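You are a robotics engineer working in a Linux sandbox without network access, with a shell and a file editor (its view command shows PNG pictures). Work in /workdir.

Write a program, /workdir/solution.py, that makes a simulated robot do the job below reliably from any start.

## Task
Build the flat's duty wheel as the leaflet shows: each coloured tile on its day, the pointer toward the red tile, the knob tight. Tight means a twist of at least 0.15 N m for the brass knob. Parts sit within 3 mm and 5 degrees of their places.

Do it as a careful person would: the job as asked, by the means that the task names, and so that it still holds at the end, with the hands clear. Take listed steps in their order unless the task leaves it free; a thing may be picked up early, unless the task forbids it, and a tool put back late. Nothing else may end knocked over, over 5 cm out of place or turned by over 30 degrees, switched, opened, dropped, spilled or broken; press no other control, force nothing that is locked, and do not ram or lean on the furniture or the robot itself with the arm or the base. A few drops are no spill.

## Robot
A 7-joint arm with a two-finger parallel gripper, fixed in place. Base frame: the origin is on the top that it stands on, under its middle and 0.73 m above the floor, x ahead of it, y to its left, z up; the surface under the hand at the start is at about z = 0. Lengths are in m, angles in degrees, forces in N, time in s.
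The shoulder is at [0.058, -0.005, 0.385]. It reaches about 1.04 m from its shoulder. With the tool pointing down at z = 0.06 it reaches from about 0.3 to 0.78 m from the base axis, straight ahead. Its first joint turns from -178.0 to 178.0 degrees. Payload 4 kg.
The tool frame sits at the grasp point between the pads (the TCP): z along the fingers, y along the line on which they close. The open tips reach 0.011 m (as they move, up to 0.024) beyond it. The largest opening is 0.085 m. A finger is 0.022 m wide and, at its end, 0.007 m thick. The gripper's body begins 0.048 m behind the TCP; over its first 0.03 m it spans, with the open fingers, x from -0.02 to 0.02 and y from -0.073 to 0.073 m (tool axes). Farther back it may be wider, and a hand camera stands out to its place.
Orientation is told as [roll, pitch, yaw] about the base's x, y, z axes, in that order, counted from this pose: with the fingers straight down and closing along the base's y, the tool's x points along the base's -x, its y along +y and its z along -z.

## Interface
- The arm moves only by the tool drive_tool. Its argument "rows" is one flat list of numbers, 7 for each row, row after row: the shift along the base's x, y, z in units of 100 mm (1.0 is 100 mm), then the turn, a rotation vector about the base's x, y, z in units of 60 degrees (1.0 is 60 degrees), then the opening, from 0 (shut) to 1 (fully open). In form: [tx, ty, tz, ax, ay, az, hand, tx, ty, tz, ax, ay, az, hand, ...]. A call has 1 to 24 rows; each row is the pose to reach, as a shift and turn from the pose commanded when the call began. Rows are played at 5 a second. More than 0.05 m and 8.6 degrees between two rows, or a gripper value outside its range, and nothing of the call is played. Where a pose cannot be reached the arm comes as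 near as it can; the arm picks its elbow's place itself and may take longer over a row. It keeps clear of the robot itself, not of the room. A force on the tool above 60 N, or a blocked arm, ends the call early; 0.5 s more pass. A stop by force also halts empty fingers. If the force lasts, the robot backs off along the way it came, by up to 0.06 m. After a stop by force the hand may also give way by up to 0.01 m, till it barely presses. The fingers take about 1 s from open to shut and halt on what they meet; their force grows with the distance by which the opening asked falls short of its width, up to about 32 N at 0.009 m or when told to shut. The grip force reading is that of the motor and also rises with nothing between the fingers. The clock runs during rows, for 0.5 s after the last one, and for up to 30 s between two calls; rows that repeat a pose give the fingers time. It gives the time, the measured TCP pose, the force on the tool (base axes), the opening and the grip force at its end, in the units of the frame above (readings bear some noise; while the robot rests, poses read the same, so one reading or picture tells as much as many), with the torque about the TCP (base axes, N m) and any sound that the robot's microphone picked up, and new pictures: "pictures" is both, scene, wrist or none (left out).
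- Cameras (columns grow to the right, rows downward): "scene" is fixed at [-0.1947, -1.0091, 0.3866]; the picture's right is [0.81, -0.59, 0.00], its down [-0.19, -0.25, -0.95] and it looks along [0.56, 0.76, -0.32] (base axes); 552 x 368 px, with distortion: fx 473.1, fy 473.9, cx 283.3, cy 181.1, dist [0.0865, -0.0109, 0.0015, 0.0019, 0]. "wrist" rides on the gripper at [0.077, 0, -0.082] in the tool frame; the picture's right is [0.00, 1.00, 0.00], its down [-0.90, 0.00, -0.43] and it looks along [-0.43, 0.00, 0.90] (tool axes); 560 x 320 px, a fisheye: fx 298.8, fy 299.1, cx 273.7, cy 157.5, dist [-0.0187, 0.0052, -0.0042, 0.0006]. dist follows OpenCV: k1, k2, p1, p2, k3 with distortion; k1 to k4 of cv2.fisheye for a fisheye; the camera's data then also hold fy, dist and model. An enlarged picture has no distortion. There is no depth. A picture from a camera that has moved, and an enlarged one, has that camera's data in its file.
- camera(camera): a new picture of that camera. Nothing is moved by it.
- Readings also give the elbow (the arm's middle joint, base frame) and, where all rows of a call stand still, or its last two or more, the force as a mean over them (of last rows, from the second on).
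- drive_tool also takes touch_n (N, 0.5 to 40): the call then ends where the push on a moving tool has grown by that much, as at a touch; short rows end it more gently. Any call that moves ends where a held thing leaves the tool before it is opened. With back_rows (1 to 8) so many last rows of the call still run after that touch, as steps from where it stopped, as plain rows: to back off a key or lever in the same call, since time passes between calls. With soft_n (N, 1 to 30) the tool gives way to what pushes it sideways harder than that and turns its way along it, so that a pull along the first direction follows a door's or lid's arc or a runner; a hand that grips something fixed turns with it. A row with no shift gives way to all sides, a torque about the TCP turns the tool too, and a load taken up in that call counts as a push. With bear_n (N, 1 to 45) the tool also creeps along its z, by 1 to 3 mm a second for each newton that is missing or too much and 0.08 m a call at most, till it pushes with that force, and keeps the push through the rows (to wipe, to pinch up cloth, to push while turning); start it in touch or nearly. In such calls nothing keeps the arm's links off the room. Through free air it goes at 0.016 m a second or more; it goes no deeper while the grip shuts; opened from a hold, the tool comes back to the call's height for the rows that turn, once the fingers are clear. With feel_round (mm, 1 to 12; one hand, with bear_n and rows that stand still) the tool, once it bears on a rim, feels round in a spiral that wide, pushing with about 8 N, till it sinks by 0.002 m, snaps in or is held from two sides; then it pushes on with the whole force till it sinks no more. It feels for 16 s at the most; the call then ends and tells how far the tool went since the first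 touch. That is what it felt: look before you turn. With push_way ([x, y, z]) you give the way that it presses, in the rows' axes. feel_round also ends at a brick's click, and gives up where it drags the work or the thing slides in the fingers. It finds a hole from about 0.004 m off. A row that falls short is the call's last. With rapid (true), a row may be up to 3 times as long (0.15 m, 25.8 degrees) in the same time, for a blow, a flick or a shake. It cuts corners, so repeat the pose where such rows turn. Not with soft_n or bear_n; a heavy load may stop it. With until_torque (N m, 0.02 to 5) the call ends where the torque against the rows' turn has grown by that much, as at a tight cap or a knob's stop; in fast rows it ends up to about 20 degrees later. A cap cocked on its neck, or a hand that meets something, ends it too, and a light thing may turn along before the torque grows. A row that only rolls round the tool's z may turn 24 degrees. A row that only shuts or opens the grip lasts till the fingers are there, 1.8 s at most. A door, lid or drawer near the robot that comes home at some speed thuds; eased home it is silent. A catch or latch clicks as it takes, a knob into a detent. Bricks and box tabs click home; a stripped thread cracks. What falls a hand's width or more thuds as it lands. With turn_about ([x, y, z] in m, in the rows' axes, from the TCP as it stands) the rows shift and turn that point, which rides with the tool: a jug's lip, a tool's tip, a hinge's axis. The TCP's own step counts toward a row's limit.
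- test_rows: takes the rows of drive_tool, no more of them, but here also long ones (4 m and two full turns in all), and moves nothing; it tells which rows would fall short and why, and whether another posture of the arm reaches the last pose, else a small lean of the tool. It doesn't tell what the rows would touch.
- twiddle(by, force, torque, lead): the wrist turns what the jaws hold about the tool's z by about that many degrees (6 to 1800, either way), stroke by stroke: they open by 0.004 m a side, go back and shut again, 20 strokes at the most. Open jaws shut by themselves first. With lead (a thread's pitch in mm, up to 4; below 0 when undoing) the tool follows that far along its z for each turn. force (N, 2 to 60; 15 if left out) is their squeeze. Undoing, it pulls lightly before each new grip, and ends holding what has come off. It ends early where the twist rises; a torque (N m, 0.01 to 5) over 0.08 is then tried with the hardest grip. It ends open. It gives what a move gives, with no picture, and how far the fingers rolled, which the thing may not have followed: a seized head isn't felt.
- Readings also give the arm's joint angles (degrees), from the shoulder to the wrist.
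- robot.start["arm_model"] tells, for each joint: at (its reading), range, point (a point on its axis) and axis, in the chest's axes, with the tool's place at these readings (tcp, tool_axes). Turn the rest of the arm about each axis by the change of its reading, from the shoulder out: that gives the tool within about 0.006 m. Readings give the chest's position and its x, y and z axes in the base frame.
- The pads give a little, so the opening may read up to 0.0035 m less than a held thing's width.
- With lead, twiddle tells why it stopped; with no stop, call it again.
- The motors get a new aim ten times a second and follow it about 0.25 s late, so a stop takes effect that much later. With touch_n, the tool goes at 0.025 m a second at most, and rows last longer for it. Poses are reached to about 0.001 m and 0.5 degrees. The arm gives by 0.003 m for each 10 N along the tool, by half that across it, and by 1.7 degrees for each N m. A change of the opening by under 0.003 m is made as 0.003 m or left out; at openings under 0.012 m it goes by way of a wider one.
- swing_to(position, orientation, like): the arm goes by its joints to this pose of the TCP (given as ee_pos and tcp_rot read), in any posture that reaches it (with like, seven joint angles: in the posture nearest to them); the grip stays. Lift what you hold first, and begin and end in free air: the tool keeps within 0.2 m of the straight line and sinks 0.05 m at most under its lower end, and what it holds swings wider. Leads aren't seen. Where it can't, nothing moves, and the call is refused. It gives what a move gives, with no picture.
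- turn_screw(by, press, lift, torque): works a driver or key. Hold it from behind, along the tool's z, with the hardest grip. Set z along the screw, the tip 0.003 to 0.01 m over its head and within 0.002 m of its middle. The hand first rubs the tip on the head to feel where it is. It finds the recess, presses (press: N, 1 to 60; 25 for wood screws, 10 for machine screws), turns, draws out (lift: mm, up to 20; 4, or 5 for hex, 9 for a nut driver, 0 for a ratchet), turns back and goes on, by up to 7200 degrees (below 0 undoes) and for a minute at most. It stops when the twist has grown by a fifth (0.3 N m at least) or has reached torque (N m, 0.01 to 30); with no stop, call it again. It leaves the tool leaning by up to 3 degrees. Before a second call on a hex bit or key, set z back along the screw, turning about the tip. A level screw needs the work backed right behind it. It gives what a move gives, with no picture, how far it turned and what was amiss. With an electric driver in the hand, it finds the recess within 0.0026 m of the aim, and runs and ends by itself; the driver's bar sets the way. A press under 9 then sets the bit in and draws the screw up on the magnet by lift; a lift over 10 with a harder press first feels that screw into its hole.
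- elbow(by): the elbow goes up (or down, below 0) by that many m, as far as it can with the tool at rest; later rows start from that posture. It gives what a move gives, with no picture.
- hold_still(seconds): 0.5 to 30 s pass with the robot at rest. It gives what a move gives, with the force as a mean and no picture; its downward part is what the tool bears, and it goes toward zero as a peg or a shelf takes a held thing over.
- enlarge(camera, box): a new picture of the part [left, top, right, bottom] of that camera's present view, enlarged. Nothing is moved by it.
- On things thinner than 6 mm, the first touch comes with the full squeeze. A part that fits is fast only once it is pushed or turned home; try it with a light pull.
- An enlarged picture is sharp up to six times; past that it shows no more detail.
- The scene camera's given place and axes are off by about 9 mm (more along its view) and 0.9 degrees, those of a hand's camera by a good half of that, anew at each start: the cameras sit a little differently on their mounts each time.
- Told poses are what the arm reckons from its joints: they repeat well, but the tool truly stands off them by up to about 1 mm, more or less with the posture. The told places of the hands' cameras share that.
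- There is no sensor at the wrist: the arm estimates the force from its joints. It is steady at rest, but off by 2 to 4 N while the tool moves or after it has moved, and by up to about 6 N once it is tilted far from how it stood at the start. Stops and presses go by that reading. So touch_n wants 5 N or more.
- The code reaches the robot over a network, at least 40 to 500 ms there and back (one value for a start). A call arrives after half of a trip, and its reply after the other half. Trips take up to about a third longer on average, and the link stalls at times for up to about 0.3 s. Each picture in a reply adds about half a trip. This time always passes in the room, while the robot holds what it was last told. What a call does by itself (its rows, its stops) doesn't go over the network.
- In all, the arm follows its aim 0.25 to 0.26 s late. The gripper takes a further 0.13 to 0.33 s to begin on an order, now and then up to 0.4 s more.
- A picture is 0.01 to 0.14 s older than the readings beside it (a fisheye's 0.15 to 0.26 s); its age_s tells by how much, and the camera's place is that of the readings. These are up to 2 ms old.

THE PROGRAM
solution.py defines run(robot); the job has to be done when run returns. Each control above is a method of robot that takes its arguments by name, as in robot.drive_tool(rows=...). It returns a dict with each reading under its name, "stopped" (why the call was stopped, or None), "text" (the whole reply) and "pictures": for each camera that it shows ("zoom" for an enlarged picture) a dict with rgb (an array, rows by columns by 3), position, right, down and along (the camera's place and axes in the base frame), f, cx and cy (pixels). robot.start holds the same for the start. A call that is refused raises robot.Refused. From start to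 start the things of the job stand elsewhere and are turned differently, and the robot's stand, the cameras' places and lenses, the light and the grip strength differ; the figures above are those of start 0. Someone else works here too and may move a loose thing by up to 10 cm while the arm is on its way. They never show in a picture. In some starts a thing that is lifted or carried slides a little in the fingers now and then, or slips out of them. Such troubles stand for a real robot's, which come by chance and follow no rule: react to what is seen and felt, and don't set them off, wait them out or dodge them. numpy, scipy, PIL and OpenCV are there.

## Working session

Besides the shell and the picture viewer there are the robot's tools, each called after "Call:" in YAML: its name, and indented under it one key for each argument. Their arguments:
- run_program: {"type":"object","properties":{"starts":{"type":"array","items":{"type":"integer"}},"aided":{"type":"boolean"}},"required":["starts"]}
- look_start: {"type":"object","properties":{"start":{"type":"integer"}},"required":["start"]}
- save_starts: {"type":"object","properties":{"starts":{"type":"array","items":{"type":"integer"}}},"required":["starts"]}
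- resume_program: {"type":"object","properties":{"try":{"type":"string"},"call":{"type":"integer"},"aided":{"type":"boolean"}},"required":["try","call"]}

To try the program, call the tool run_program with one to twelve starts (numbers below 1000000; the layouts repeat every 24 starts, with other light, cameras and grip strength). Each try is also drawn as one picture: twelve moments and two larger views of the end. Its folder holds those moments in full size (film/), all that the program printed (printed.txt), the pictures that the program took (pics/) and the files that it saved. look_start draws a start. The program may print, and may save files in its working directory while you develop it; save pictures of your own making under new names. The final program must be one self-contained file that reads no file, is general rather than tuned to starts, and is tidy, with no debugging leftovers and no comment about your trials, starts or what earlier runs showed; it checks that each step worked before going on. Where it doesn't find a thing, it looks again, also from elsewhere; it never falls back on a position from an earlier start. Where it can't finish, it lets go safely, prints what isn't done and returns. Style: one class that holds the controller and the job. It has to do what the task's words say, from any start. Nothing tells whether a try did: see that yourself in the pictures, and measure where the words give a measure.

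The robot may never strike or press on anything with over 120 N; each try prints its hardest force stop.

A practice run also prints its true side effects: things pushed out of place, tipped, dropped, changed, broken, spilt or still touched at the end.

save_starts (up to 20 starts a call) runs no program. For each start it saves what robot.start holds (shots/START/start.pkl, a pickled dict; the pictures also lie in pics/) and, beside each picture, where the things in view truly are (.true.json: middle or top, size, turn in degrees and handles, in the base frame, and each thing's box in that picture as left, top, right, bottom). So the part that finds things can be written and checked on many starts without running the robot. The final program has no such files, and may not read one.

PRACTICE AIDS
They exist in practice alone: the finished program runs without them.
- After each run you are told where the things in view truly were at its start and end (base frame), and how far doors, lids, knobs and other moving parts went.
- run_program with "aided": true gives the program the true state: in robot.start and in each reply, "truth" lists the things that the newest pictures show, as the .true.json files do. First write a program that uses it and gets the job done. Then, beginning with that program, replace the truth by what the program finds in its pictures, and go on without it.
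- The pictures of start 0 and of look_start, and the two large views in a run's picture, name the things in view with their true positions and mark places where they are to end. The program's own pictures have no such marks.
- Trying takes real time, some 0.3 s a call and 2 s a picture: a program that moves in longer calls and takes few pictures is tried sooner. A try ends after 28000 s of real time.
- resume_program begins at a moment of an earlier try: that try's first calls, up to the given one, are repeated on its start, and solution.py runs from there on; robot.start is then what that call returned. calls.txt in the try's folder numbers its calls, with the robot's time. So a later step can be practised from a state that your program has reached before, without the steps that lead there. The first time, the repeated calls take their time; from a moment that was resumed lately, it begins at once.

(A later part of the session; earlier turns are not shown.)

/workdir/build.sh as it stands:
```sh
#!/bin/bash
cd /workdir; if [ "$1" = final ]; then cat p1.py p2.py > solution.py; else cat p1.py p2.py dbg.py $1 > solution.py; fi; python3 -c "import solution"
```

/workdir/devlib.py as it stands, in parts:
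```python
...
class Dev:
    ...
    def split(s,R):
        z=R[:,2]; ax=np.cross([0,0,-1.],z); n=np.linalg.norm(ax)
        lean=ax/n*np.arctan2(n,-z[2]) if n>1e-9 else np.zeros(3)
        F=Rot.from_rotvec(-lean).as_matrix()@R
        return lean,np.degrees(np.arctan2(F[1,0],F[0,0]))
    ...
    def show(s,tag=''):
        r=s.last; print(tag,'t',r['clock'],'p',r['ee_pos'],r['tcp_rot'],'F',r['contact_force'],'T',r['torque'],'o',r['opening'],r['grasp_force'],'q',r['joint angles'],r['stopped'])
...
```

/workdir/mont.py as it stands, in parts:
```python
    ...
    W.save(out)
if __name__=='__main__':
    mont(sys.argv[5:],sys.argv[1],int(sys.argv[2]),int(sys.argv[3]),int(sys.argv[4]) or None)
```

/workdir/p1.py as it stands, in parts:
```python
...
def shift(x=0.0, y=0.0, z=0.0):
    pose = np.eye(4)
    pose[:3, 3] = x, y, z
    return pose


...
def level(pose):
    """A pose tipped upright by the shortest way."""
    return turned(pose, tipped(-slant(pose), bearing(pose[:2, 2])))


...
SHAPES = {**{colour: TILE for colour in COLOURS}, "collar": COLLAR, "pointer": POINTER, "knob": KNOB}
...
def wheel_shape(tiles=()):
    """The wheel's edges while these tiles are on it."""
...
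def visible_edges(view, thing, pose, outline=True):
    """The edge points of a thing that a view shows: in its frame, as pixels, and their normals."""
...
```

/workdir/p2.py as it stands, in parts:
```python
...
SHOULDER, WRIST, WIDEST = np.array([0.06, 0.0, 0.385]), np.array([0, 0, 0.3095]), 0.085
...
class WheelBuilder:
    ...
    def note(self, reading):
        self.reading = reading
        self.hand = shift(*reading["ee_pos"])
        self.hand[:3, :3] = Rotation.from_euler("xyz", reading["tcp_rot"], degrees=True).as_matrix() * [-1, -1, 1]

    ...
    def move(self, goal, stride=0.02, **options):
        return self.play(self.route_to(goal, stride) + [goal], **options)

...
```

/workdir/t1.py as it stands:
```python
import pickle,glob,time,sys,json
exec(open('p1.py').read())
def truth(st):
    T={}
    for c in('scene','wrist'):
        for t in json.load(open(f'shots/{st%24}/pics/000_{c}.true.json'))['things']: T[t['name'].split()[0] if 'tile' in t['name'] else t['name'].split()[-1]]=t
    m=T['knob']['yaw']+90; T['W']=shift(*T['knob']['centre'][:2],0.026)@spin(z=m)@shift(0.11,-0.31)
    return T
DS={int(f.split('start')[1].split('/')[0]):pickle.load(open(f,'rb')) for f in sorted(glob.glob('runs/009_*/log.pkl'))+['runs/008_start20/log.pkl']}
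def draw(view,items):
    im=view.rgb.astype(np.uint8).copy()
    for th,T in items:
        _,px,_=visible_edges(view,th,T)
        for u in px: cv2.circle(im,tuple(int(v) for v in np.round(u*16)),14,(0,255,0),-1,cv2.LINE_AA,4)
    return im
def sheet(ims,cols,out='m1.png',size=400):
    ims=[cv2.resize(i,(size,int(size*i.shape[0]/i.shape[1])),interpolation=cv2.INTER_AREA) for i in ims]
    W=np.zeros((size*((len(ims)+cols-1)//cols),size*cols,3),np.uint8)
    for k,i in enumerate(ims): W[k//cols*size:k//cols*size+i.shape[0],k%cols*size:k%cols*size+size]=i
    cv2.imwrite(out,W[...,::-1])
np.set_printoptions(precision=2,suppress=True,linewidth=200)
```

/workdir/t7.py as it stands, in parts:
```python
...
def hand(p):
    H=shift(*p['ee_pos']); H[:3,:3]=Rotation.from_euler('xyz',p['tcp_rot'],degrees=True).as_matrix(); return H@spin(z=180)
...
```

```bash
cd /workdir && cp p1.py p1_v1.py && cp p2.py p2_v1.py && grep -v "play n" runs/010_start0/printed.txt | cut -c1-210 | head -64; grep -c . runs/010_start0/printed.txt; grep -n '!!\|height_over' runs/010_start0/printed.txt | tr '\n' ' '
```

```text
  #1 wheel 0.83 [297.9 -323.3 28.8 y-0.3 t0.3]
find_wheel [] None t9
  #2 wheel 0.86 [296.9 -327.0 28.5 y-0.3 t0.2]
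  #3 wheel 0.74 [295.1 -327.8 28.4 y-0.4 t0.1]
  #4 wheel 0.76 [297.4 -325.0 29.5 y-0.3 t0.3]
  #5 wheel 0.75 [298.0 -323.2 27.9 y-0.5 t0.3]
  #6 wheel 0.81 [294.3 -323.6 28.6 y-0.4 t0.3]
calibrate True [ 1.37 -0.43  2.81] [0.1  0.18 0.04] [295.8 -325.1 25.7 y-0.3 t0.0]
  #8 survey {'purple': '[285.9 -524.5 8.1 y-99.2 t1.6]', 'yellow': '[287.6 -124.9 10.7 y-87.1 t1.4]', 'red': '[379.9 -523.5 12.3 y-82.3 t1.8]', 'collar': '[60.0 -310.3 0.2 y0.5 t0.7]'}
  #9 survey {'purple': '[285.9 -524.5 8.1 y-99.2 t1.6]', 'yellow': '[285.2 -123.6 10.4 y-87.1 t3.5]', 'red': '[379.9 -523.5 12.3 y-82.3 t1.8]', 'collar': '[60.0 -310.3 0.2 y0.5 t0.7]', 'blue': '[285.5 6.5 8.5 y
  #10 survey {'purple': '[286.6 -520.5 2.1 y-99.9 t8.3]', 'yellow': '[285.2 -123.6 10.4 y-87.1 t3.5]', 'red': '[382.0 -526.2 14.1 y-82.0 t2.6]', 'collar': '[60.0 -310.3 0.2 y0.5 t0.7]', 'blue': '[285.5 6.5 8.5 
  plan red ('[380.9 -526.4 38.2 y-82.0 t2.6]', -23, '[0.0 0.0 -24.1 y0.0 t0.0]', 0.068)
  #11 red 0.88 [380.7 -525.4 8.7 y-82.3 t0.5] hsv [4.19 0.67 0.69]  
  plan red ('[380.5 -525.4 32.8 y-82.3 t0.5]', -24, '[0.0 0.0 -24.1 y0.0 t0.0]', 0.068)
take ['red'] True t67
  #12 red 0.87 [366.1 -325.2 76.2 y-90.4 t0.8] hsv [3.28 0.84 0.45] inhand [0.1 0.7 -25.1 y-0.3 t0.5] was [0.0 0.0 -24.1 y0.0 t0.0] seat [-0.3 0.3 50.4 y-0.1 t0.8]
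  #12 wheel 0.75 [295.8 -325.0 25.9 y-0.2 t0.1]
  #13 red 0.82 [365.4 -324.2 42.3 y-89.9 t0.2] hsv [3.01 0.85 0.46] inhand [-0.1 0.2 -25.2 y-0.3 t0.7] was [0.1 0.7 -25.1 y-0.3 t0.5] seat [-1.1 -0.4 16.5 y0.3 t0.2]
  #13 wheel 0.74 [295.4 -325.0 26.1 y-0.1 t0.1]
line_up [] True t79
  height_over 0.0
push_home [] True t82
  #14 wheel 0.81 [295.6 -324.9 25.7 y-0.2 t0.1]
  #14 red 0.84 [366.0 -325.2 26.1 y-90.1 t0.3] hsv [2.89 0.81 0.5 ]  seat [0.0 0.4 0.3 y0.0 t0.3]
sits_right ['red'] True t85
fit ['red'] None t85
  plan blue ('[287.4 8.1 33.9 y77.9 t8.1]', 76, '[1.3 0.0 -25.5 y-180.0 t8.0]', 0.068)
  #15 blue 0.89 [285.8 5.0 7.7 y-102.5 t0.2] hsv [221.56   0.69   0.2 ]  
  plan blue ('[287.3 4.6 33.9 y77.5 t5.1]', 76, '[-0.0 -0.0 -26.3 y-180.0 t0.0]', 0.068)
  #16 blue 0.88 [285.5 5.0 7.9 y-102.4 t0.1] hsv [220.14   0.7    0.18]  
  plan blue ('[287.0 4.7 34.1 y77.6 t5.1]', 76, '[-0.0 -0.0 -26.3 y-180.0 t0.0]', 0.068)
take ['blue'] True t109
  #17 blue 0.73 [340.5 -381.0 76.1 y-141.8 t3.4] hsv [220.41   0.59   0.33] inhand [0.7 -1.6 -27.1 y179.6 t3.4] was [-0.0 -0.0 -26.3 y-180.0 t0.0] seat [-0.4 1.8 50.4 y-0.2 t3.4]
  #17 wheel 0.81 [296.5 -324.7 25.7 y-0.2 t0.1]
  #18 blue 0.81 [339.9 -379.9 42.5 y-141.3 t1.1] hsv [220.54   0.59   0.35] inhand [1.2 -2.0 -26.4 y179.6 t4.5] was [0.7 -1.6 -27.1 y179.6 t3.4] seat [0.3 0.2 16.8 y0.3 t1.1]
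  #18 wheel 0.74 [296.6 -324.9 25.7 y-0.3 t0.2]
line_up [] True t122
  height_over -0.2
push_home [] True t126
  #19 wheel 0.83 [296.5 -324.7 25.8 y-0.4 t0.1]
  #19 blue 0.84 [340.8 -378.8 27.2 y-141.2 t1.1] hsv [219.87   0.53   0.43]  seat [-1.4 -0.0 1.4 y0.6 t1.1]
sits_right ['blue'] True t129
fit ['blue'] None t129
  plan white ('[322.6 -649.8 35.9 y168.2 t0.2]', -124, '[-0.0 -0.0 -24.1 y-180.0 t0.0]', 0.068)
  #20 white 0.88 [321.7 -649.8 8.6 y-11.9 t0.6] hsv [36.28  0.16  0.77]  
  plan white ('[321.7 -650.1 32.7 y168.1 t0.6]', -124, '[-0.0 -0.0 -24.1 y-180.0 t0.0]', 0.068)
take ['white'] True t152
  #21 white 0.89 [281.5 -394.0 77.0 y166.1 t0.5] hsv [35.22  0.18  0.65] inhand [0.9 -0.9 -24.6 y179.6 t0.4] was [-0.0 -0.0 -24.1 y-180.0 t0.0] seat [-1.3 0.9 51.3 y-0.6 t0.5]
  #21 wheel 0.79 [296.6 -325.5 26.1 y-0.1 t0.2]
  #22 white 0.88 [281.5 -393.8 42.1 y166.9 t0.3] hsv [34.71  0.17  0.76] inhand [0.8 -0.6 -24.7 y179.5 t0.8] was [0.9 -0.9 -24.6 y179.6 t0.4] seat [-0.7 -0.1 16.3 y-0.1 t0.3]
  #22 wheel 0.85 [296.5 -325.4 25.9 y-0.2 t0.3]
line_up [] True t168
  height_over 0.1
push_home [] True t171
  #23 wheel 0.84 [296.7 -325.4 25.9 y-0.3 t0.2]
  #23 white 0.91 [281.0 -393.9 26.8 y167.0 t0.4] hsv [33.8   0.15  0.79]  seat [-0.3 0.3 1.0 y0.1 t0.4]
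sits_right ['white'] True t174
fit ['white'] None t174
  plan green ('[380.9 -124.0 33.0 y103.6 t4.0]', 125, '[-0.0 -0.0 -24.1 y-180.0 t0.0]', 0.068)
  #24 green 0.87 [381.2 -124.9 8.2 y-76.5 t0.5] hsv [107.22   0.6    0.28]  
  plan green ('[381.2 -125.1 32.3 y103.5 t0.5]', 125, '[-0.0 -0.0 -24.1 y-180.0 t0.0]', 0.068)
take ['green'] True t194
  #25 green 0.85 [234.5 -357.3 75.9 y115.1 t0.7] hsv [108.     0.56   0.27] inhand [0.8 0.0 -25.0 y179.5 t0.7] was [-0.0 -0.0 -24.1 y-180.0 t0.0] seat [-2.1 -0.2 50.2 y-0.4 t0.7]
  #25 wheel 0.75 [296.0 -325.6 25.9 y-0.3 t0.1]
832
51:  height_over 0.0 89:  height_over -0.2 124:  height_over 0.1 159:  height_over 0.2 192:  height_over -0.0 214:!! take ['purple'] False t270 247:  height_over 0.1 282:  height_over 0.3 317:  height_over -0.4 349:  height_over 11.5 364:  height_over 11.5 379:  height_over 11.3 381:!! push_home [] False t452 417:  height_over 11.6 432:  height_over 11.3 447:  height_over 11.6 449:!! push_home [] False t527 487:  height_over 11.2 502:  height_over 11.4 517:  height_over 11.0 519:!! push_home [] False t604 557:  height_over 11.4 572:  height_over 23.4 585:  height_over 11.5 587:!! push_home [] False t676 624:  height_over 11.3 639:  height_over 22.5 654:  height_over 11.5 656:!! push_home [] False t751 694:  height_over 11.4 709:  height_over 11.3 724:  height_over 10.9 726:!! push_home [] False t828 764:  height_over 1.0 818:  height_over 8.2 
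```

View /workdir/runs/010_start0/film.png

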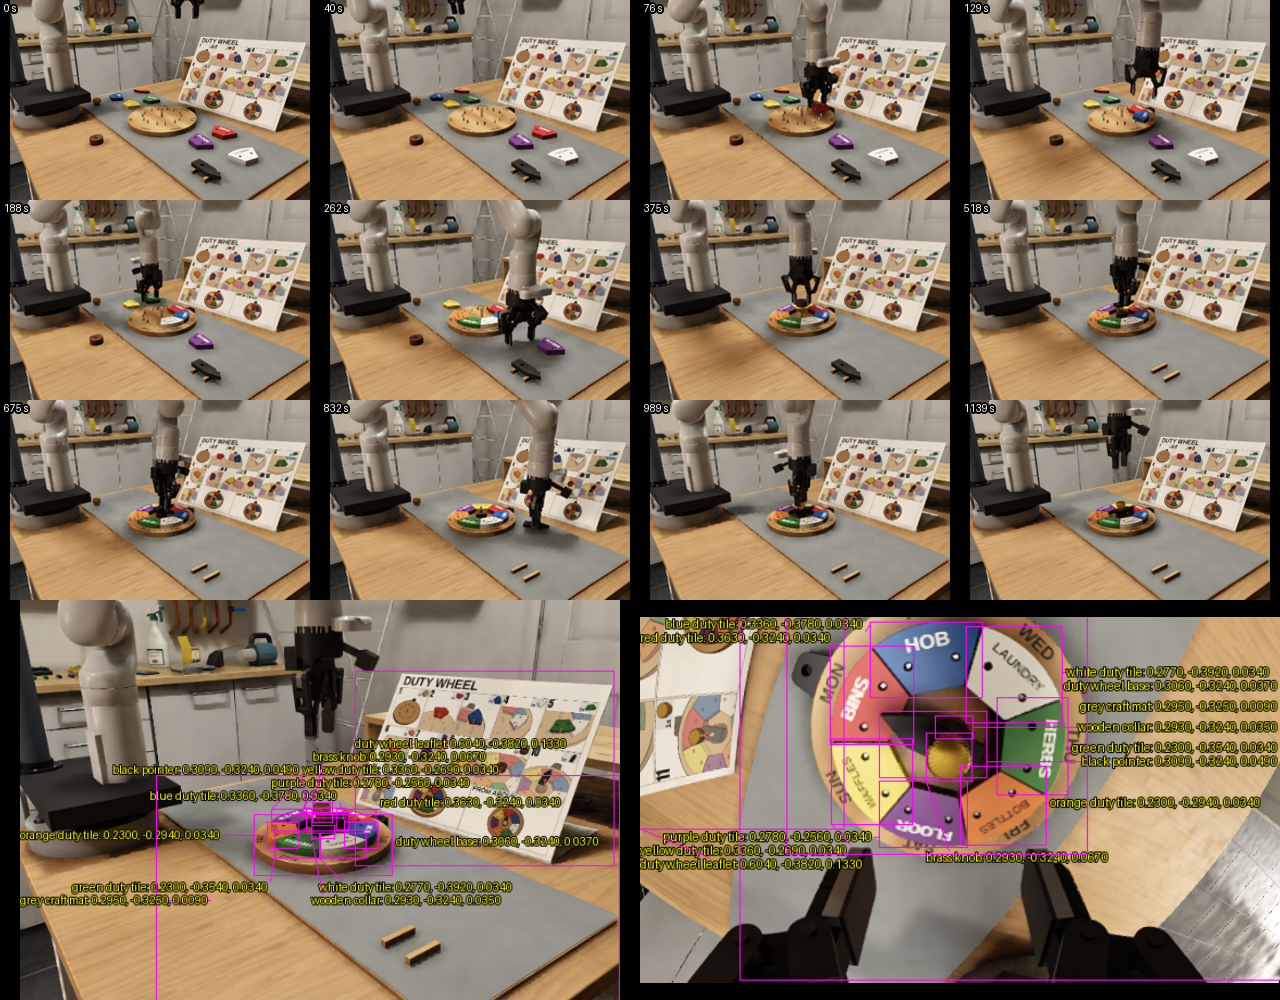

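```bash
cd /workdir && f=runs/010_start0/printed.txt; sed -n '205,214p;330,366p;755,772p' $f | cut -c1-200 | sed 's/the force on the tool changed.*//'
```

```text
    t257 play n2  [285.3 -525.4 61.9 y-99.0 t0.1] err 0.7 0.4 F[0.3, -0.2, 0.6] o0.0679 j7 -34.6 
    t258 play n2  [285.9 -524.2 63.0 y-99.5 t0.4] err 1.1 0.4 F[0.1, -0.2, -0.4] o0.0679 j7 -35.1 
    t261 play n8 {'touch_n': 8} [285.2 -525.3 31.3 y-99.5 t0.4] err 1.0 0.4 F[0.3, 0.1, 1.6] o0.0679 j7 -34.9 
    t262 play n2  [285.5 -524.8 32.5 y-99.0 t0.4] err 0.3 0.5 F[0.6, 0.5, 1.3] o0.0679 j7 -34.4 
    t263 play n2  [285.1 -524.9 32.3 y-99.4 t0.1] err 0.4 0.1 F[0.6, 0.0, 1.8] o0.0679 j7 -34.8 
    t264 play n2  [286.3 -525.3 32.1 y-99.4 t0.1] err 0.9 0.1 F[0.0, 0.3, 0.7] o0.0679 j7 -34.8 
    t266 play n2  [286.3 -525.3 32.0 y-98.9 t0.1] err 0.1 0.5 F[0.1, 0.1, 0.6] o0.0406 j7 -34.4 
    t268 play n2  [286.3 -525.3 32.0 y-98.9 t0.1] err 0.0 0.0 F[0.2, 0.0, 0.6] o0.0601 j7 -34.4 
    t270 play n5  [285.8 -524.7 108.5 y-98.9 t0.1] err 1.0 0.1 F[0.4, -0.3, -0.7] o0.0605 j7 -34.7 
!! take ['purple'] False t270
    t401 play n2  [195.4 -641.5 73.6 y-90.7 t2.9] err 0.3 0.4 F[-0.2, -1.2, -0.1] o0.0441 j7 -15.6 
    t402 play n2  [195.1 -642.2 73.2 y-90.7 t3.5] err 0.6 0.5 F[0.1, -0.8, 0.1] o0.0441 j7 -15.2 
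    t404 play n7 {'touch_n': 8} [195.8 -640.0 43.4 y-90.2 t2.9] err 0.3 0.3 F[0.5, -2.1, 1.7] o0.0441 j7 -15.0 
    t406 play n2  [195.8 -640.1 43.8 y-90.2 t2.9] err 0.4 0.0 F[0.5, -2.2, 1.9] o0.0281 j7 -14.9 
    t408 play n6  [195.4 -643.4 103.8 y-90.2 t3.4] err 0.7 0.3 F[0.2, -1.1, 0.5] o0.0281 j7 -14.5 
take ['pointer'] True t408
    t412 play n17  [309.1 -325.3 103.3 y-0.2 t0.2] err 0.8 0.2 F[0.5, -1.8, -0.5] o0.0281 j7 20.2 
  #48 pointer 0.79 [310.9 -325.8 78.6 y-0.6 t3.1] hsv [29.15  0.2   0.36] inhand [1.8 -0.6 -24.7 y-0.4 t2.9] was [0.0 0.0 -26.4 y0.0 t0.0] seat [1.1 -0.1 34.9 y-0.4 t3.1]
  #48 wheel 0.73 [296.0 -325.3 25.5 y-0.2 t0.0]
    t414 play n2  [309.4 -325.1 93.3 y0.2 t2.9] err 0.3 0.3 F[0.0, -0.8, 1.5] o0.0281 j7 18.7 
    t415 play n2  [309.4 -325.2 93.1 y0.2 t2.6] err 0.5 0.3 F[-0.5, -0.7, 1.3] o0.0281 j7 19.3 
    t416 play n2  [309.9 -325.2 93.2 y0.2 t3.2] err 0.5 0.4 F[-0.8, -1.3, 2.0] o0.0281 j7 18.9 
  #49 pointer 0.79 [310.5 -325.7 68.8 y-0.1 t0.2] hsv [27.61  0.2   0.33] inhand [1.9 -0.6 -24.3 y-0.3 t3.3] was [1.8 -0.6 -24.7 y-0.4 t2.9] seat [0.4 -0.3 25.1 y0.0 t0.2]
  #49 wheel 0.70 [296.0 -325.3 25.5 y-0.1 t0.1]
    t418 play n2  [309.9 -325.1 93.2 y0.2 t3.3] err 0.5 0.2 F[-1.0, -1.2, 2.0] o0.0281 j7 18.9 
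    t419 play n2  [309.0 -324.5 93.2 y0.2 t3.1] err 0.7 0.4 F[-0.4, -1.1, 2.2] o0.0281 j7 19.5 
    t420 play n2  [309.8 -325.3 93.2 y0.2 t3.8] err 0.5 0.4 F[-1.1, -0.5, 1.7] o0.0281 j7 19.2 
line_up [] True t420
    t423 play n16 {'touch_n': 8} [310.2 -324.4 79.6 y0.2 t3.6] err 15.5 0.2 F[0.0, -0.5, 2.1] o0.0281 j7 18.4 STOP stopped in row 11: 
  height_over 11.5
    t425 play n4  [309.4 -325.4 93.0 y0.2 t3.1] err 0.4 0.3 F[1.3, -0.3, -1.4] o0.0281 j7 19.3 
    t426 play n2  [309.3 -324.9 101.6 y0.2 t3.1] err 0.3 0.2 F[0.4, 0.0, -0.9] o0.0281 j7 19.9 
  #50 pointer 0.77 [309.4 -325.4 76.7 y-0.0 t0.4] hsv [31.82  0.2   0.34] inhand [1.5 -0.7 -24.8 y-0.2 t3.1] was [1.9 -0.6 -24.3 y-0.3 t3.3] seat [-0.5 -0.1 33.0 y0.1 t0.4]
  #50 wheel 0.72 [295.6 -325.6 25.4 y-0.1 t0.0]
    t428 play n2  [309.2 -325.5 92.7 y0.2 t3.4] err 1.0 0.4 F[0.1, -1.4, 1.7] o0.0281 j7 20.2 
    t429 play n2  [309.5 -325.0 94.4 y0.2 t2.9] err 0.8 0.2 F[-0.1, -1.9, 0.3] o0.0281 j7 20.1 
    t430 play n2  [309.4 -324.8 93.0 y0.2 t2.9] err 0.8 0.2 F[-0.6, -1.4, 1.0] o0.0281 j7 20.0 
  #51 pointer 0.79 [309.9 -325.4 68.7 y-0.1 t0.5] hsv [31.07  0.21  0.36] inhand [1.7 -0.9 -24.2 y-0.2 t3.5] was [1.5 -0.7 -24.8 y-0.2 t3.1] seat [0.3 0.3 25.0 y0.1 t0.5]
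  #51 wheel 0.71 [295.5 -325.5 25.7 y-0.1 t0.0]
    t432 play n2  [308.9 -325.8 93.1 y0.2 t3.6] err 0.8 0.3 F[0.0, -0.6, 0.5] o0.0281 j7 19.7 
    t433 play n2  [309.8 -325.1 93.0 y-0.1 t3.4] err 0.5 0.2 F[-0.6, -0.5, 0.5] o0.0281 j7 19.8 
    t434 play n2  [309.8 -325.2 93.3 y-0.1 t3.4] err 0.6 0.2 F[-0.5, -0.6, 0.4] o0.0281 j7 19.8 
line_up [] True t434
    t437 play n16 {'touch_n': 8} [309.6 -325.0 79.5 y0.4 t3.4] err 15.5 0.3 F[0.4, -1.6, 2.4] o0.0281 j7 19.4 STOP stopped in row 10: 
  height_over 11.5
    t438 play n4  [308.7 -325.3 93.1 y-0.0 t3.4] err 0.6 0.1 F[-0.2, -1.0, -0.1] o0.0281 j7 20.1 
    t440 play n2  [309.6 -325.0 101.6 y-0.0 t3.4] err 0.5 0.2 F[-0.2, -1.6, -1.8] o0.0281 j7 20.6 
    t867 play n2  [306.9 -324.7 96.3 y0.2 t4.3] err 0.6 0.2 F[1.2, -0.8, 0.3] o0.0281 j7 26.0 
    t868 play n2  [306.9 -324.7 96.3 y0.2 t4.3] err 0.6 0.2 F[1.2, -0.9, 0.3] o0.0281 j7 26.0 
  #103 pointer 0.78 [307.8 -324.7 68.5 y-0.1 t0.5] hsv [31.42  0.2   0.35] inhand [2.9 -0.2 -27.6 y-0.3 t4.8] was [1.9 -1.0 -27.4 y-0.5 t4.4] seat [0.6 0.7 24.7 y0.1 t0.5]
  #103 wheel 0.72 [293.9 -324.5 25.5 y-0.2 t0.1]
    t870 play n2  [307.6 -324.4 97.2 y0.2 t4.6] err 0.7 0.6 F[0.9, -1.5, 0.0] o0.0281 j7 25.4 
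    t871 play n2  [307.5 -324.5 95.9 y0.2 t5.1] err 0.7 0.4 F[0.9, -1.0, 1.0] o0.0281 j7 25.5 
    t872 play n2  [307.8 -324.3 97.1 y0.2 t4.7] err 0.7 0.3 F[0.6, -0.7, -0.6] o0.0281 j7 26.2 
line_up [] True t872
    t876 play n16 {'touch_n': 8} [308.0 -324.9 72.6 y0.2 t4.7] err 5.0 0.3 F[-0.1, -0.9, 1.0] o0.0281 j7 25.1 STOP stopped in row 16: 
  height_over 1.0
push_home [] True t876
    t878 play n2  [308.0 -324.9 72.6 y0.2 t4.7] err 0.0 0.0 F[0.0, -1.3, 0.3] o0.0367 j7 25.1 
    t880 play n5  [313.5 -325.5 144.8 y0.2 t4.7] err 0.5 0.1 F[-0.3, -2.3, -0.8] o0.0367 j7 29.0 
  #104 wheel 0.81 [293.3 -325.1 25.5 y-0.2 t0.1]
  #104 pointer 0.80 [305.9 -326.0 43.2 y-0.1 t3.8] hsv [29.6   0.2   0.22]  seat [-1.4 -0.8 -0.6 y0.1 t3.8]
sits_right ['pointer'] True t880
fit ['pointer'] None t880
  plan knob ('[192.9 -12.7 41.1 y-0.2 t24.8]', 5, '[7.7 0.0 -35.3 y1.2 t24.0]', 0.048)
```

```bash
cd /workdir && cat > show.py <<'E'
import sys
exec(open('t1.py').read().split('DS=')[0].replace("'p1.py'","'p1.py'")); exec('def draw'+open('t1.py').read().split('def draw')[1])
def load(run): return pickle.load(open(glob.glob(f'runs/{run}*/log.pkl')[0],'rb'))
def getview(e):
    v=SimpleNamespace(**e['view']); v.rgb=e['rgb'].astype(np.float32); return v
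def overlay(e,gamma=0.7):
    v=getview(e); im=(255*(e['rgb']/255.)**gamma).astype(np.uint8)
    for n,s,P,bl in e['fits']:
        v.blockers=bl; _,px,_=visible_edges(v,wheel_shape(e['seated']) if n=='wheel' else SHAPES[n],P)
        for u in px: cv2.circle(im,tuple(int(q) for q in np.round(u*16)),14,(0,255,255) if n=='wheel' else (0,255,0),-1,cv2.LINE_AA,4)
    return im
if __name__=='__main__':
    L=load(sys.argv[1]); size=int(sys.argv[2]); ids=[int(a) for a in sys.argv[3:]]
    sheet([overlay(L[i]) for i in ids],min(len(ids),1200//size),size=size)
E
python3 - <<'E'
__name__='x'
exec(open('/workdir/show.py').read())
L=load('010')
ims=[cv2.resize(overlay(L[i],.5)[y:y+h,x:x+w],None,fx=f,fy=f,interpolation=cv2.INTER_CUBIC)[:840,:420] for i,x,y,w,h,f in((49,170,60,220,440,1.92),(47,170,50,220,440,1.92),(104,200,130,150,300,2.8))]
cv2.imwrite('/workdir/m1.png',np.hstack(ims)[...,::-1])
E
```

```text
(no output)
```

View /workdir/m1.png

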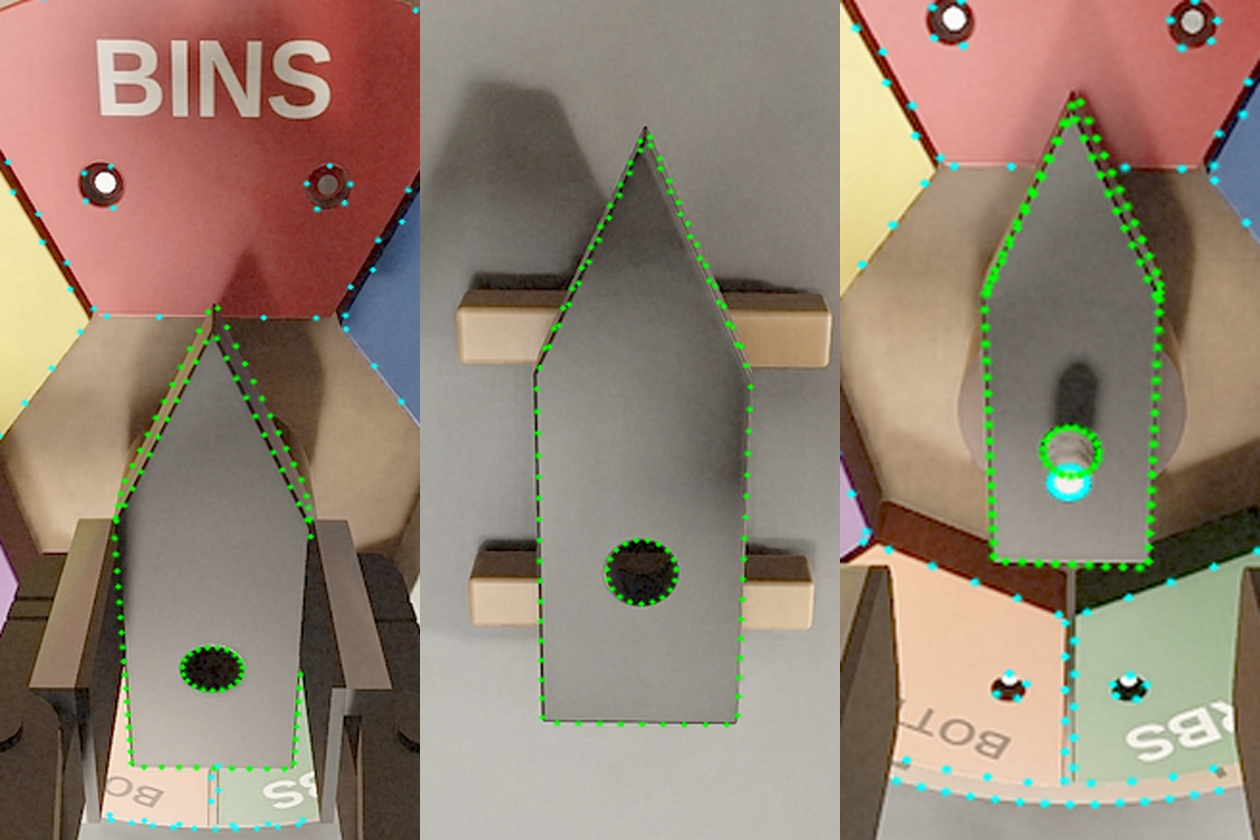

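```bash
cd /workdir && awk '/ 41[0-9]\.| 42[0-3]\./' runs/010_start0/calls.txt | cut -c1-110 | head -20; head -3 runs/010_start0/calls.txt | cut -c1-200
cat > ex1.py <<'E'

def run(robot):
    b = WheelBuilder.__new__(WheelBuilder); b.robot = robot; b.note(robot.start); b.jaws = 0.016
    def rows(steps, **o):
        r = robot.drive_tool(rows=[v for s in steps for v in (*(np.array(s) * 10), 0, 0, 0, b.jaws / WIDEST)], **o); b.note(r); return r
    base = level(b.hand); base[:2, 3] = 0.3098, -0.3250; base[2, 3] = 0.095
    b.move(base)
    cmd = np.zeros(3); p0 = b.hand[:3, 3].copy(); E = []
    rng = np.random.default_rng(0)
    for k in range(24):
        new = rng.normal(0, 0.0006 if k < 12 else 0.002, 3); rows([new - cmd] * 2); cmd = new; E.append(b.hand[:3, 3] - p0 - cmd)
    E = np.array(E) * 1e3; print(E.T); print('sd', E.std(0), 'sd diff', np.diff(E, axis=0).std(0))
    for dx, dy in ((0, 0), (1, 0), (-1, 0), (0, 1), (0, -1), (2, 0), (-2, 0), (0, 2), (0,-2), (0, 0)):
        b.move(shift(dx * 1e-3, dy * 1e-3) @ base)
        r = rows([(0, 0, -0.002 * k) for k in range(1, 16)], touch_n=8); print('OFF', dx, dy, (b.hand - base)[:3, 3] * 1e3, r['contact_force'])
        if b.hand[2, 3] > 0.072:
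            t = r['clock']; r = rows([(0, 0, 0)] * 2, bear_n=10, feel_round=3); print('  FEEL', (b.hand - base)[:3, 3] * 1e3, r['contact_force'], round(r['clock'] - t, 1), r['stopped'], [l for l in r['text'].split('\n') if ':' not in l[:16]])
        rows([(0, 0, (0.095 - b.hand[2, 3]) * k / 4) for k in range(1, 5)])
E
./build.sh ex1.py
```

```text
245 411.9 s drive_tool
246 412.2 s enlarge
247 413.7 s drive_tool
248 414.9 s drive_tool
249 416.1 s drive_tool
250 416.4 s enlarge
251 417.8 s drive_tool
252 419.0 s drive_tool
253 420.2 s drive_tool
254 423.1 s drive_tool
1 1.1 s drive_tool
2 6.1 s drive_tool
3 6.3 s camera
```

Call:
resume_program:
  try: "runs/010_start0"
  call: 253
  aided: true

```text
start 0: the program ran to its end; ended at 590 s after 65 calls; force stops 0; side effects: duty pointer is still touched; picture: runs/011_start0/film.png
truly, at the start (base frame, m): red duty tile middle [0.38, -0.525, 0.016], turned -82.0 degrees; blue duty tile middle [0.285, 0.005, 0.016], turned -102.0 degrees; white duty tile middle [0.321, -0.65, 0.016], turned -12.0 degrees; green duty tile middle [0.38, -0.125, 0.016], turned -76.0 degrees; orange duty tile middle [0.433, 0.019, 0.016], turned 123.0 degrees; purple duty tile middle [0.285, -0.525, 0.016], turned -99.0 degrees; yellow duty tile middle [0.285, -0.125, 0.016], turned -87.0 degrees; wooden collar middle [0.059, -0.312, 0.009], turned -150.0 degrees; black pointer middle [0.195, -0.642, 0.023], turned -180.0 degrees; brass knob middle [0.185, -0.015, 0.021], turned -90.0 degrees; duty wheel leaflet middle [0.604, -0.382, 0.133], turned -82.0 degrees; duty wheel base middle [0.309, -0.325, 0.037], turned -90.0 degrees; grey craft mat middle [0.295, -0.325, 0.009], turned -90.0 degrees
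truly, at the end (base frame, m): red duty tile middle [0.36, -0.324, 0.034], turned -90.0 degrees; blue duty tile middle [0.334, -0.379, 0.034], turned -141.0 degrees; white duty tile middle [0.275, -0.392, 0.034], turned 167.0 degrees; green duty tile middle [0.227, -0.355, 0.034], turned 116.0 degrees; orange duty tile middle [0.227, -0.294, 0.034], turned 64.0 degrees; purple duty tile middle [0.274, -0.256, 0.034], turned 13.0 degrees; yellow duty tile middle [0.333, -0.27, 0.034], turned -38.0 degrees; wooden collar middle [0.29, -0.325, 0.035], turned -19.0 degrees; black pointer middle [0.306, -0.324, 0.077], turned -91.0 degrees; brass knob middle [0.185, -0.015, 0.021], turned -90.0 degrees; duty wheel base middle [0.303, -0.324, 0.037], turned -90.0 degrees; grey craft mat middle [0.295, -0.325, 0.009], turned -90.0 degrees; duty wheel leaflet middle [0.604, -0.382, 0.133], turned -82.0 degrees
s held from two sides; the commanded pose is now the measured one ["joints allow a turn about the tool's z of: [290.0, -190.0]", 'the tool went since the first touch: [-0.0071, 0.0007, -0.0106]', 'stopped in row 2: it sank and bears again, or is held from two sides; the commanded pose is now the measured one']
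    t540 play n2  [308.6 -325.1 94.4 y0.2 t0.1] err 1.0 0.1 F[-1.1, -1.0, -0.1] o0.0281 j7 24.5 
OFF -2 0 [-0.4 -0.2 -9.1] [-0.9, -1.1, 1.8]
  FEEL [ -5.2   0.9 -19.1] [1.8, -2.3, 2.2] 7.7 stopped in row 2: it sank and bears again, or is held from two sides; the commanded pose is now the measured one ["joints allow a turn about the tool's z of: [290.0, -190.0]", 'the tool went since the first touch: [-0.0047, 0.0013, -0.01]', 'stopped in row 2: it sank and bears again, or is held from two sides; the commanded pose is now the measured one']
    t553 play n2  [310.1 -322.1 94.7 y0.3 t0.3] err 1.0 0.3 F[-1.7, -1.5, 0.3] o0.0281 j7 24.3 
OFF 0 2 [ 0.   1.6 -9.5] [-0.2, -0.8, 2.6]
  FEEL [ -5.3   1.  -19.4] [-0.9, -2.2, 2.4] 5.5 stopped in row 2: it sank and bears again, or is held from two sides; the commanded pose is now the measured one ["joints allow a turn about the tool's z of: [290.0, -190.0]", 'the tool went since the first touch: [-0.0053, -0.0007, -0.0098]', 'stopped in row 2: it sank and bears again, or is held from two sides; the commanded pose is now the measured one']
    t564 play n2  [310.3 -325.8 94.4 y0.3 t0.1] err 1.4 0.2 F[-2.3, -1.1, 0.8] o0.0281 j7 25.2 
OFF 0 -2 [ 0.5 -1.1 -9.7] [-0.4, -1.2, 2.8]
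  FEEL [ -6.2   0.9 -20.2] [1.1, -2.4, 1.9] 9.2 stopped in row 2: it sank and bears again, or is held from two sides; the commanded pose is now the measured one ["joints allow a turn about the tool's z of: [290.0, -190.0]", 'the tool went since the first touch: [-0.0069, 0.002, -0.0104]', 'stopped in row 2: it sank and bears again, or is held from two sides; the commanded pose is now the measured one']
    t578 play n2  [309.6 -324.9 94.7 y0.1 t0.1] err 0.4 0.1 F[-1.3, -1.1, 0.9] o0.0281 j7 25.8 
OFF 0 0 [ -0.1  -0.2 -10.9] [0.3, -0.1, 2.2]
  FEEL [ -6.9   0.7 -20.2] [2.3, -1.4, 2.1] 7.8 stopped in row 2: it sank and bears again, or is held from two sides; the commanded pose is now the measured one ["joints allow a turn about the tool's z of: [290.0, -190.0]", 'the tool went since the first touch: [-0.0073, 0.0008, -0.0089]', 'stopped in row 2: it sank and bears again, or is held from two sides; the commanded pose is now the measured one']
```

```bash
cd /workdir && grep -v "play n" runs/011_start0/printed.txt | sed 's/stopped in row.*since the first touch//; s/, .stopped in row.*//' | cut -c1-190
```

```text
[[-0.28 -0.16 -0.28  0.36 -0.5  -0.06 -0.15  0.18  0.46  0.15  0.21 -0.72 -0.59  0.11  0.31  0.13 -0.2  -0.48 -0.12 -0.09  0.07 -0.31  0.13 -0.39]
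 [ 0.18  0.42  0.23  0.17 -0.07  0.03  0.27  0.6   0.14  0.07  0.03 -0.23 -0.14  0.12 -0.06 -0.12  0.07  0.11  0.01  0.07 -0.06 -0.16  0.06  0.3 ]
 [-0.48 -0.32  0.12 -0.42  0.55 -0.51 -0.72  0.29 -0.25  0.07  0.2  -0.11 -0.47 -0.33  0.37  0.18 -0.21 -0.01  0.34 -0.38  0.12  0.22 -0.27 -0.67]]
sd [0.31 0.19 0.35] sd diff [0.42 0.2  0.52]
OFF 0 0 [ -0.1  -0.1 -14.9] [-0.2, -0.9, 1.3]
  FEEL [ -2.9  -1.4 -26.4] [0.4, -0.3, 7.0] 17.9 None ["joints allow a turn about the tool's z of: [290.0, -180.0]", 'the tool went since the first touch: [-0.0028, -0.001, -0.0015]']
OFF 1 0 [ 1.5 -0.6 -5. ] [0.2, -1.2, 2.5]
  FEEL [ -3.3   0.2 -16.8] [1.1, -0.3, 3.1] 7.3 : [-0.0049, 0.0006, -0.0112]'
OFF -1 0 [ 0.  -0.6 -5.7] [-0.7, -0.1, 0.8]
  FEEL [ -4.    0.4 -16.5] [0.3, 0.1, 4.3] 7.5 : [-0.0041, 0.0007, -0.0109]'
OFF 0 1 [ 1.   1.2 -5.9] [-0.3, -0.4, 1.9]
  FEEL [ -4.4   0.6 -17.4] [-0.9, -2.0, 2.8] 9.1 : [-0.0053, -0.0005, -0.0112]'
OFF 0 -1 [-0.2 -1.8 -6.9] [-0.8, -0.7, 3.8]
  FEEL [ -4.5   0.9 -18.4] [1.0, -1.7, 4.1] 9.3 : [-0.0047, 0.0028, -0.0113]'
OFF 2 0 [ 1.9 -0.3 -8.3] [0.0, -0.8, 3.3]
  FEEL [ -5.    0.5 -19. ] [0.5, -1.3, 3.1] 7.8 : [-0.0071, 0.0007, -0.0106]'
OFF -2 0 [-0.4 -0.2 -9.1] [-0.9, -1.1, 1.8]
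  FEEL [ -5.2   0.9 -19.1] [1.8, -2.3, 2.2] 7.7 : [-0.0047, 0.0013, -0.01]'
OFF 0 2 [ 0.   1.6 -9.5] [-0.2, -0.8, 2.6]
  FEEL [ -5.3   1.  -19.4] [-0.9, -2.2, 2.4] 5.5 : [-0.0053, -0.0007, -0.0098]'
OFF 0 -2 [ 0.5 -1.1 -9.7] [-0.4, -1.2, 2.8]
  FEEL [ -6.2   0.9 -20.2] [1.1, -2.4, 1.9] 9.2 : [-0.0069, 0.002, -0.0104]'
OFF 0 0 [ -0.1  -0.2 -10.9] [0.3, -0.1, 2.2]
  FEEL [ -6.9   0.7 -20.2] [2.3, -1.4, 2.1] 7.8 : [-0.0073, 0.0008, -0.0089]'
```

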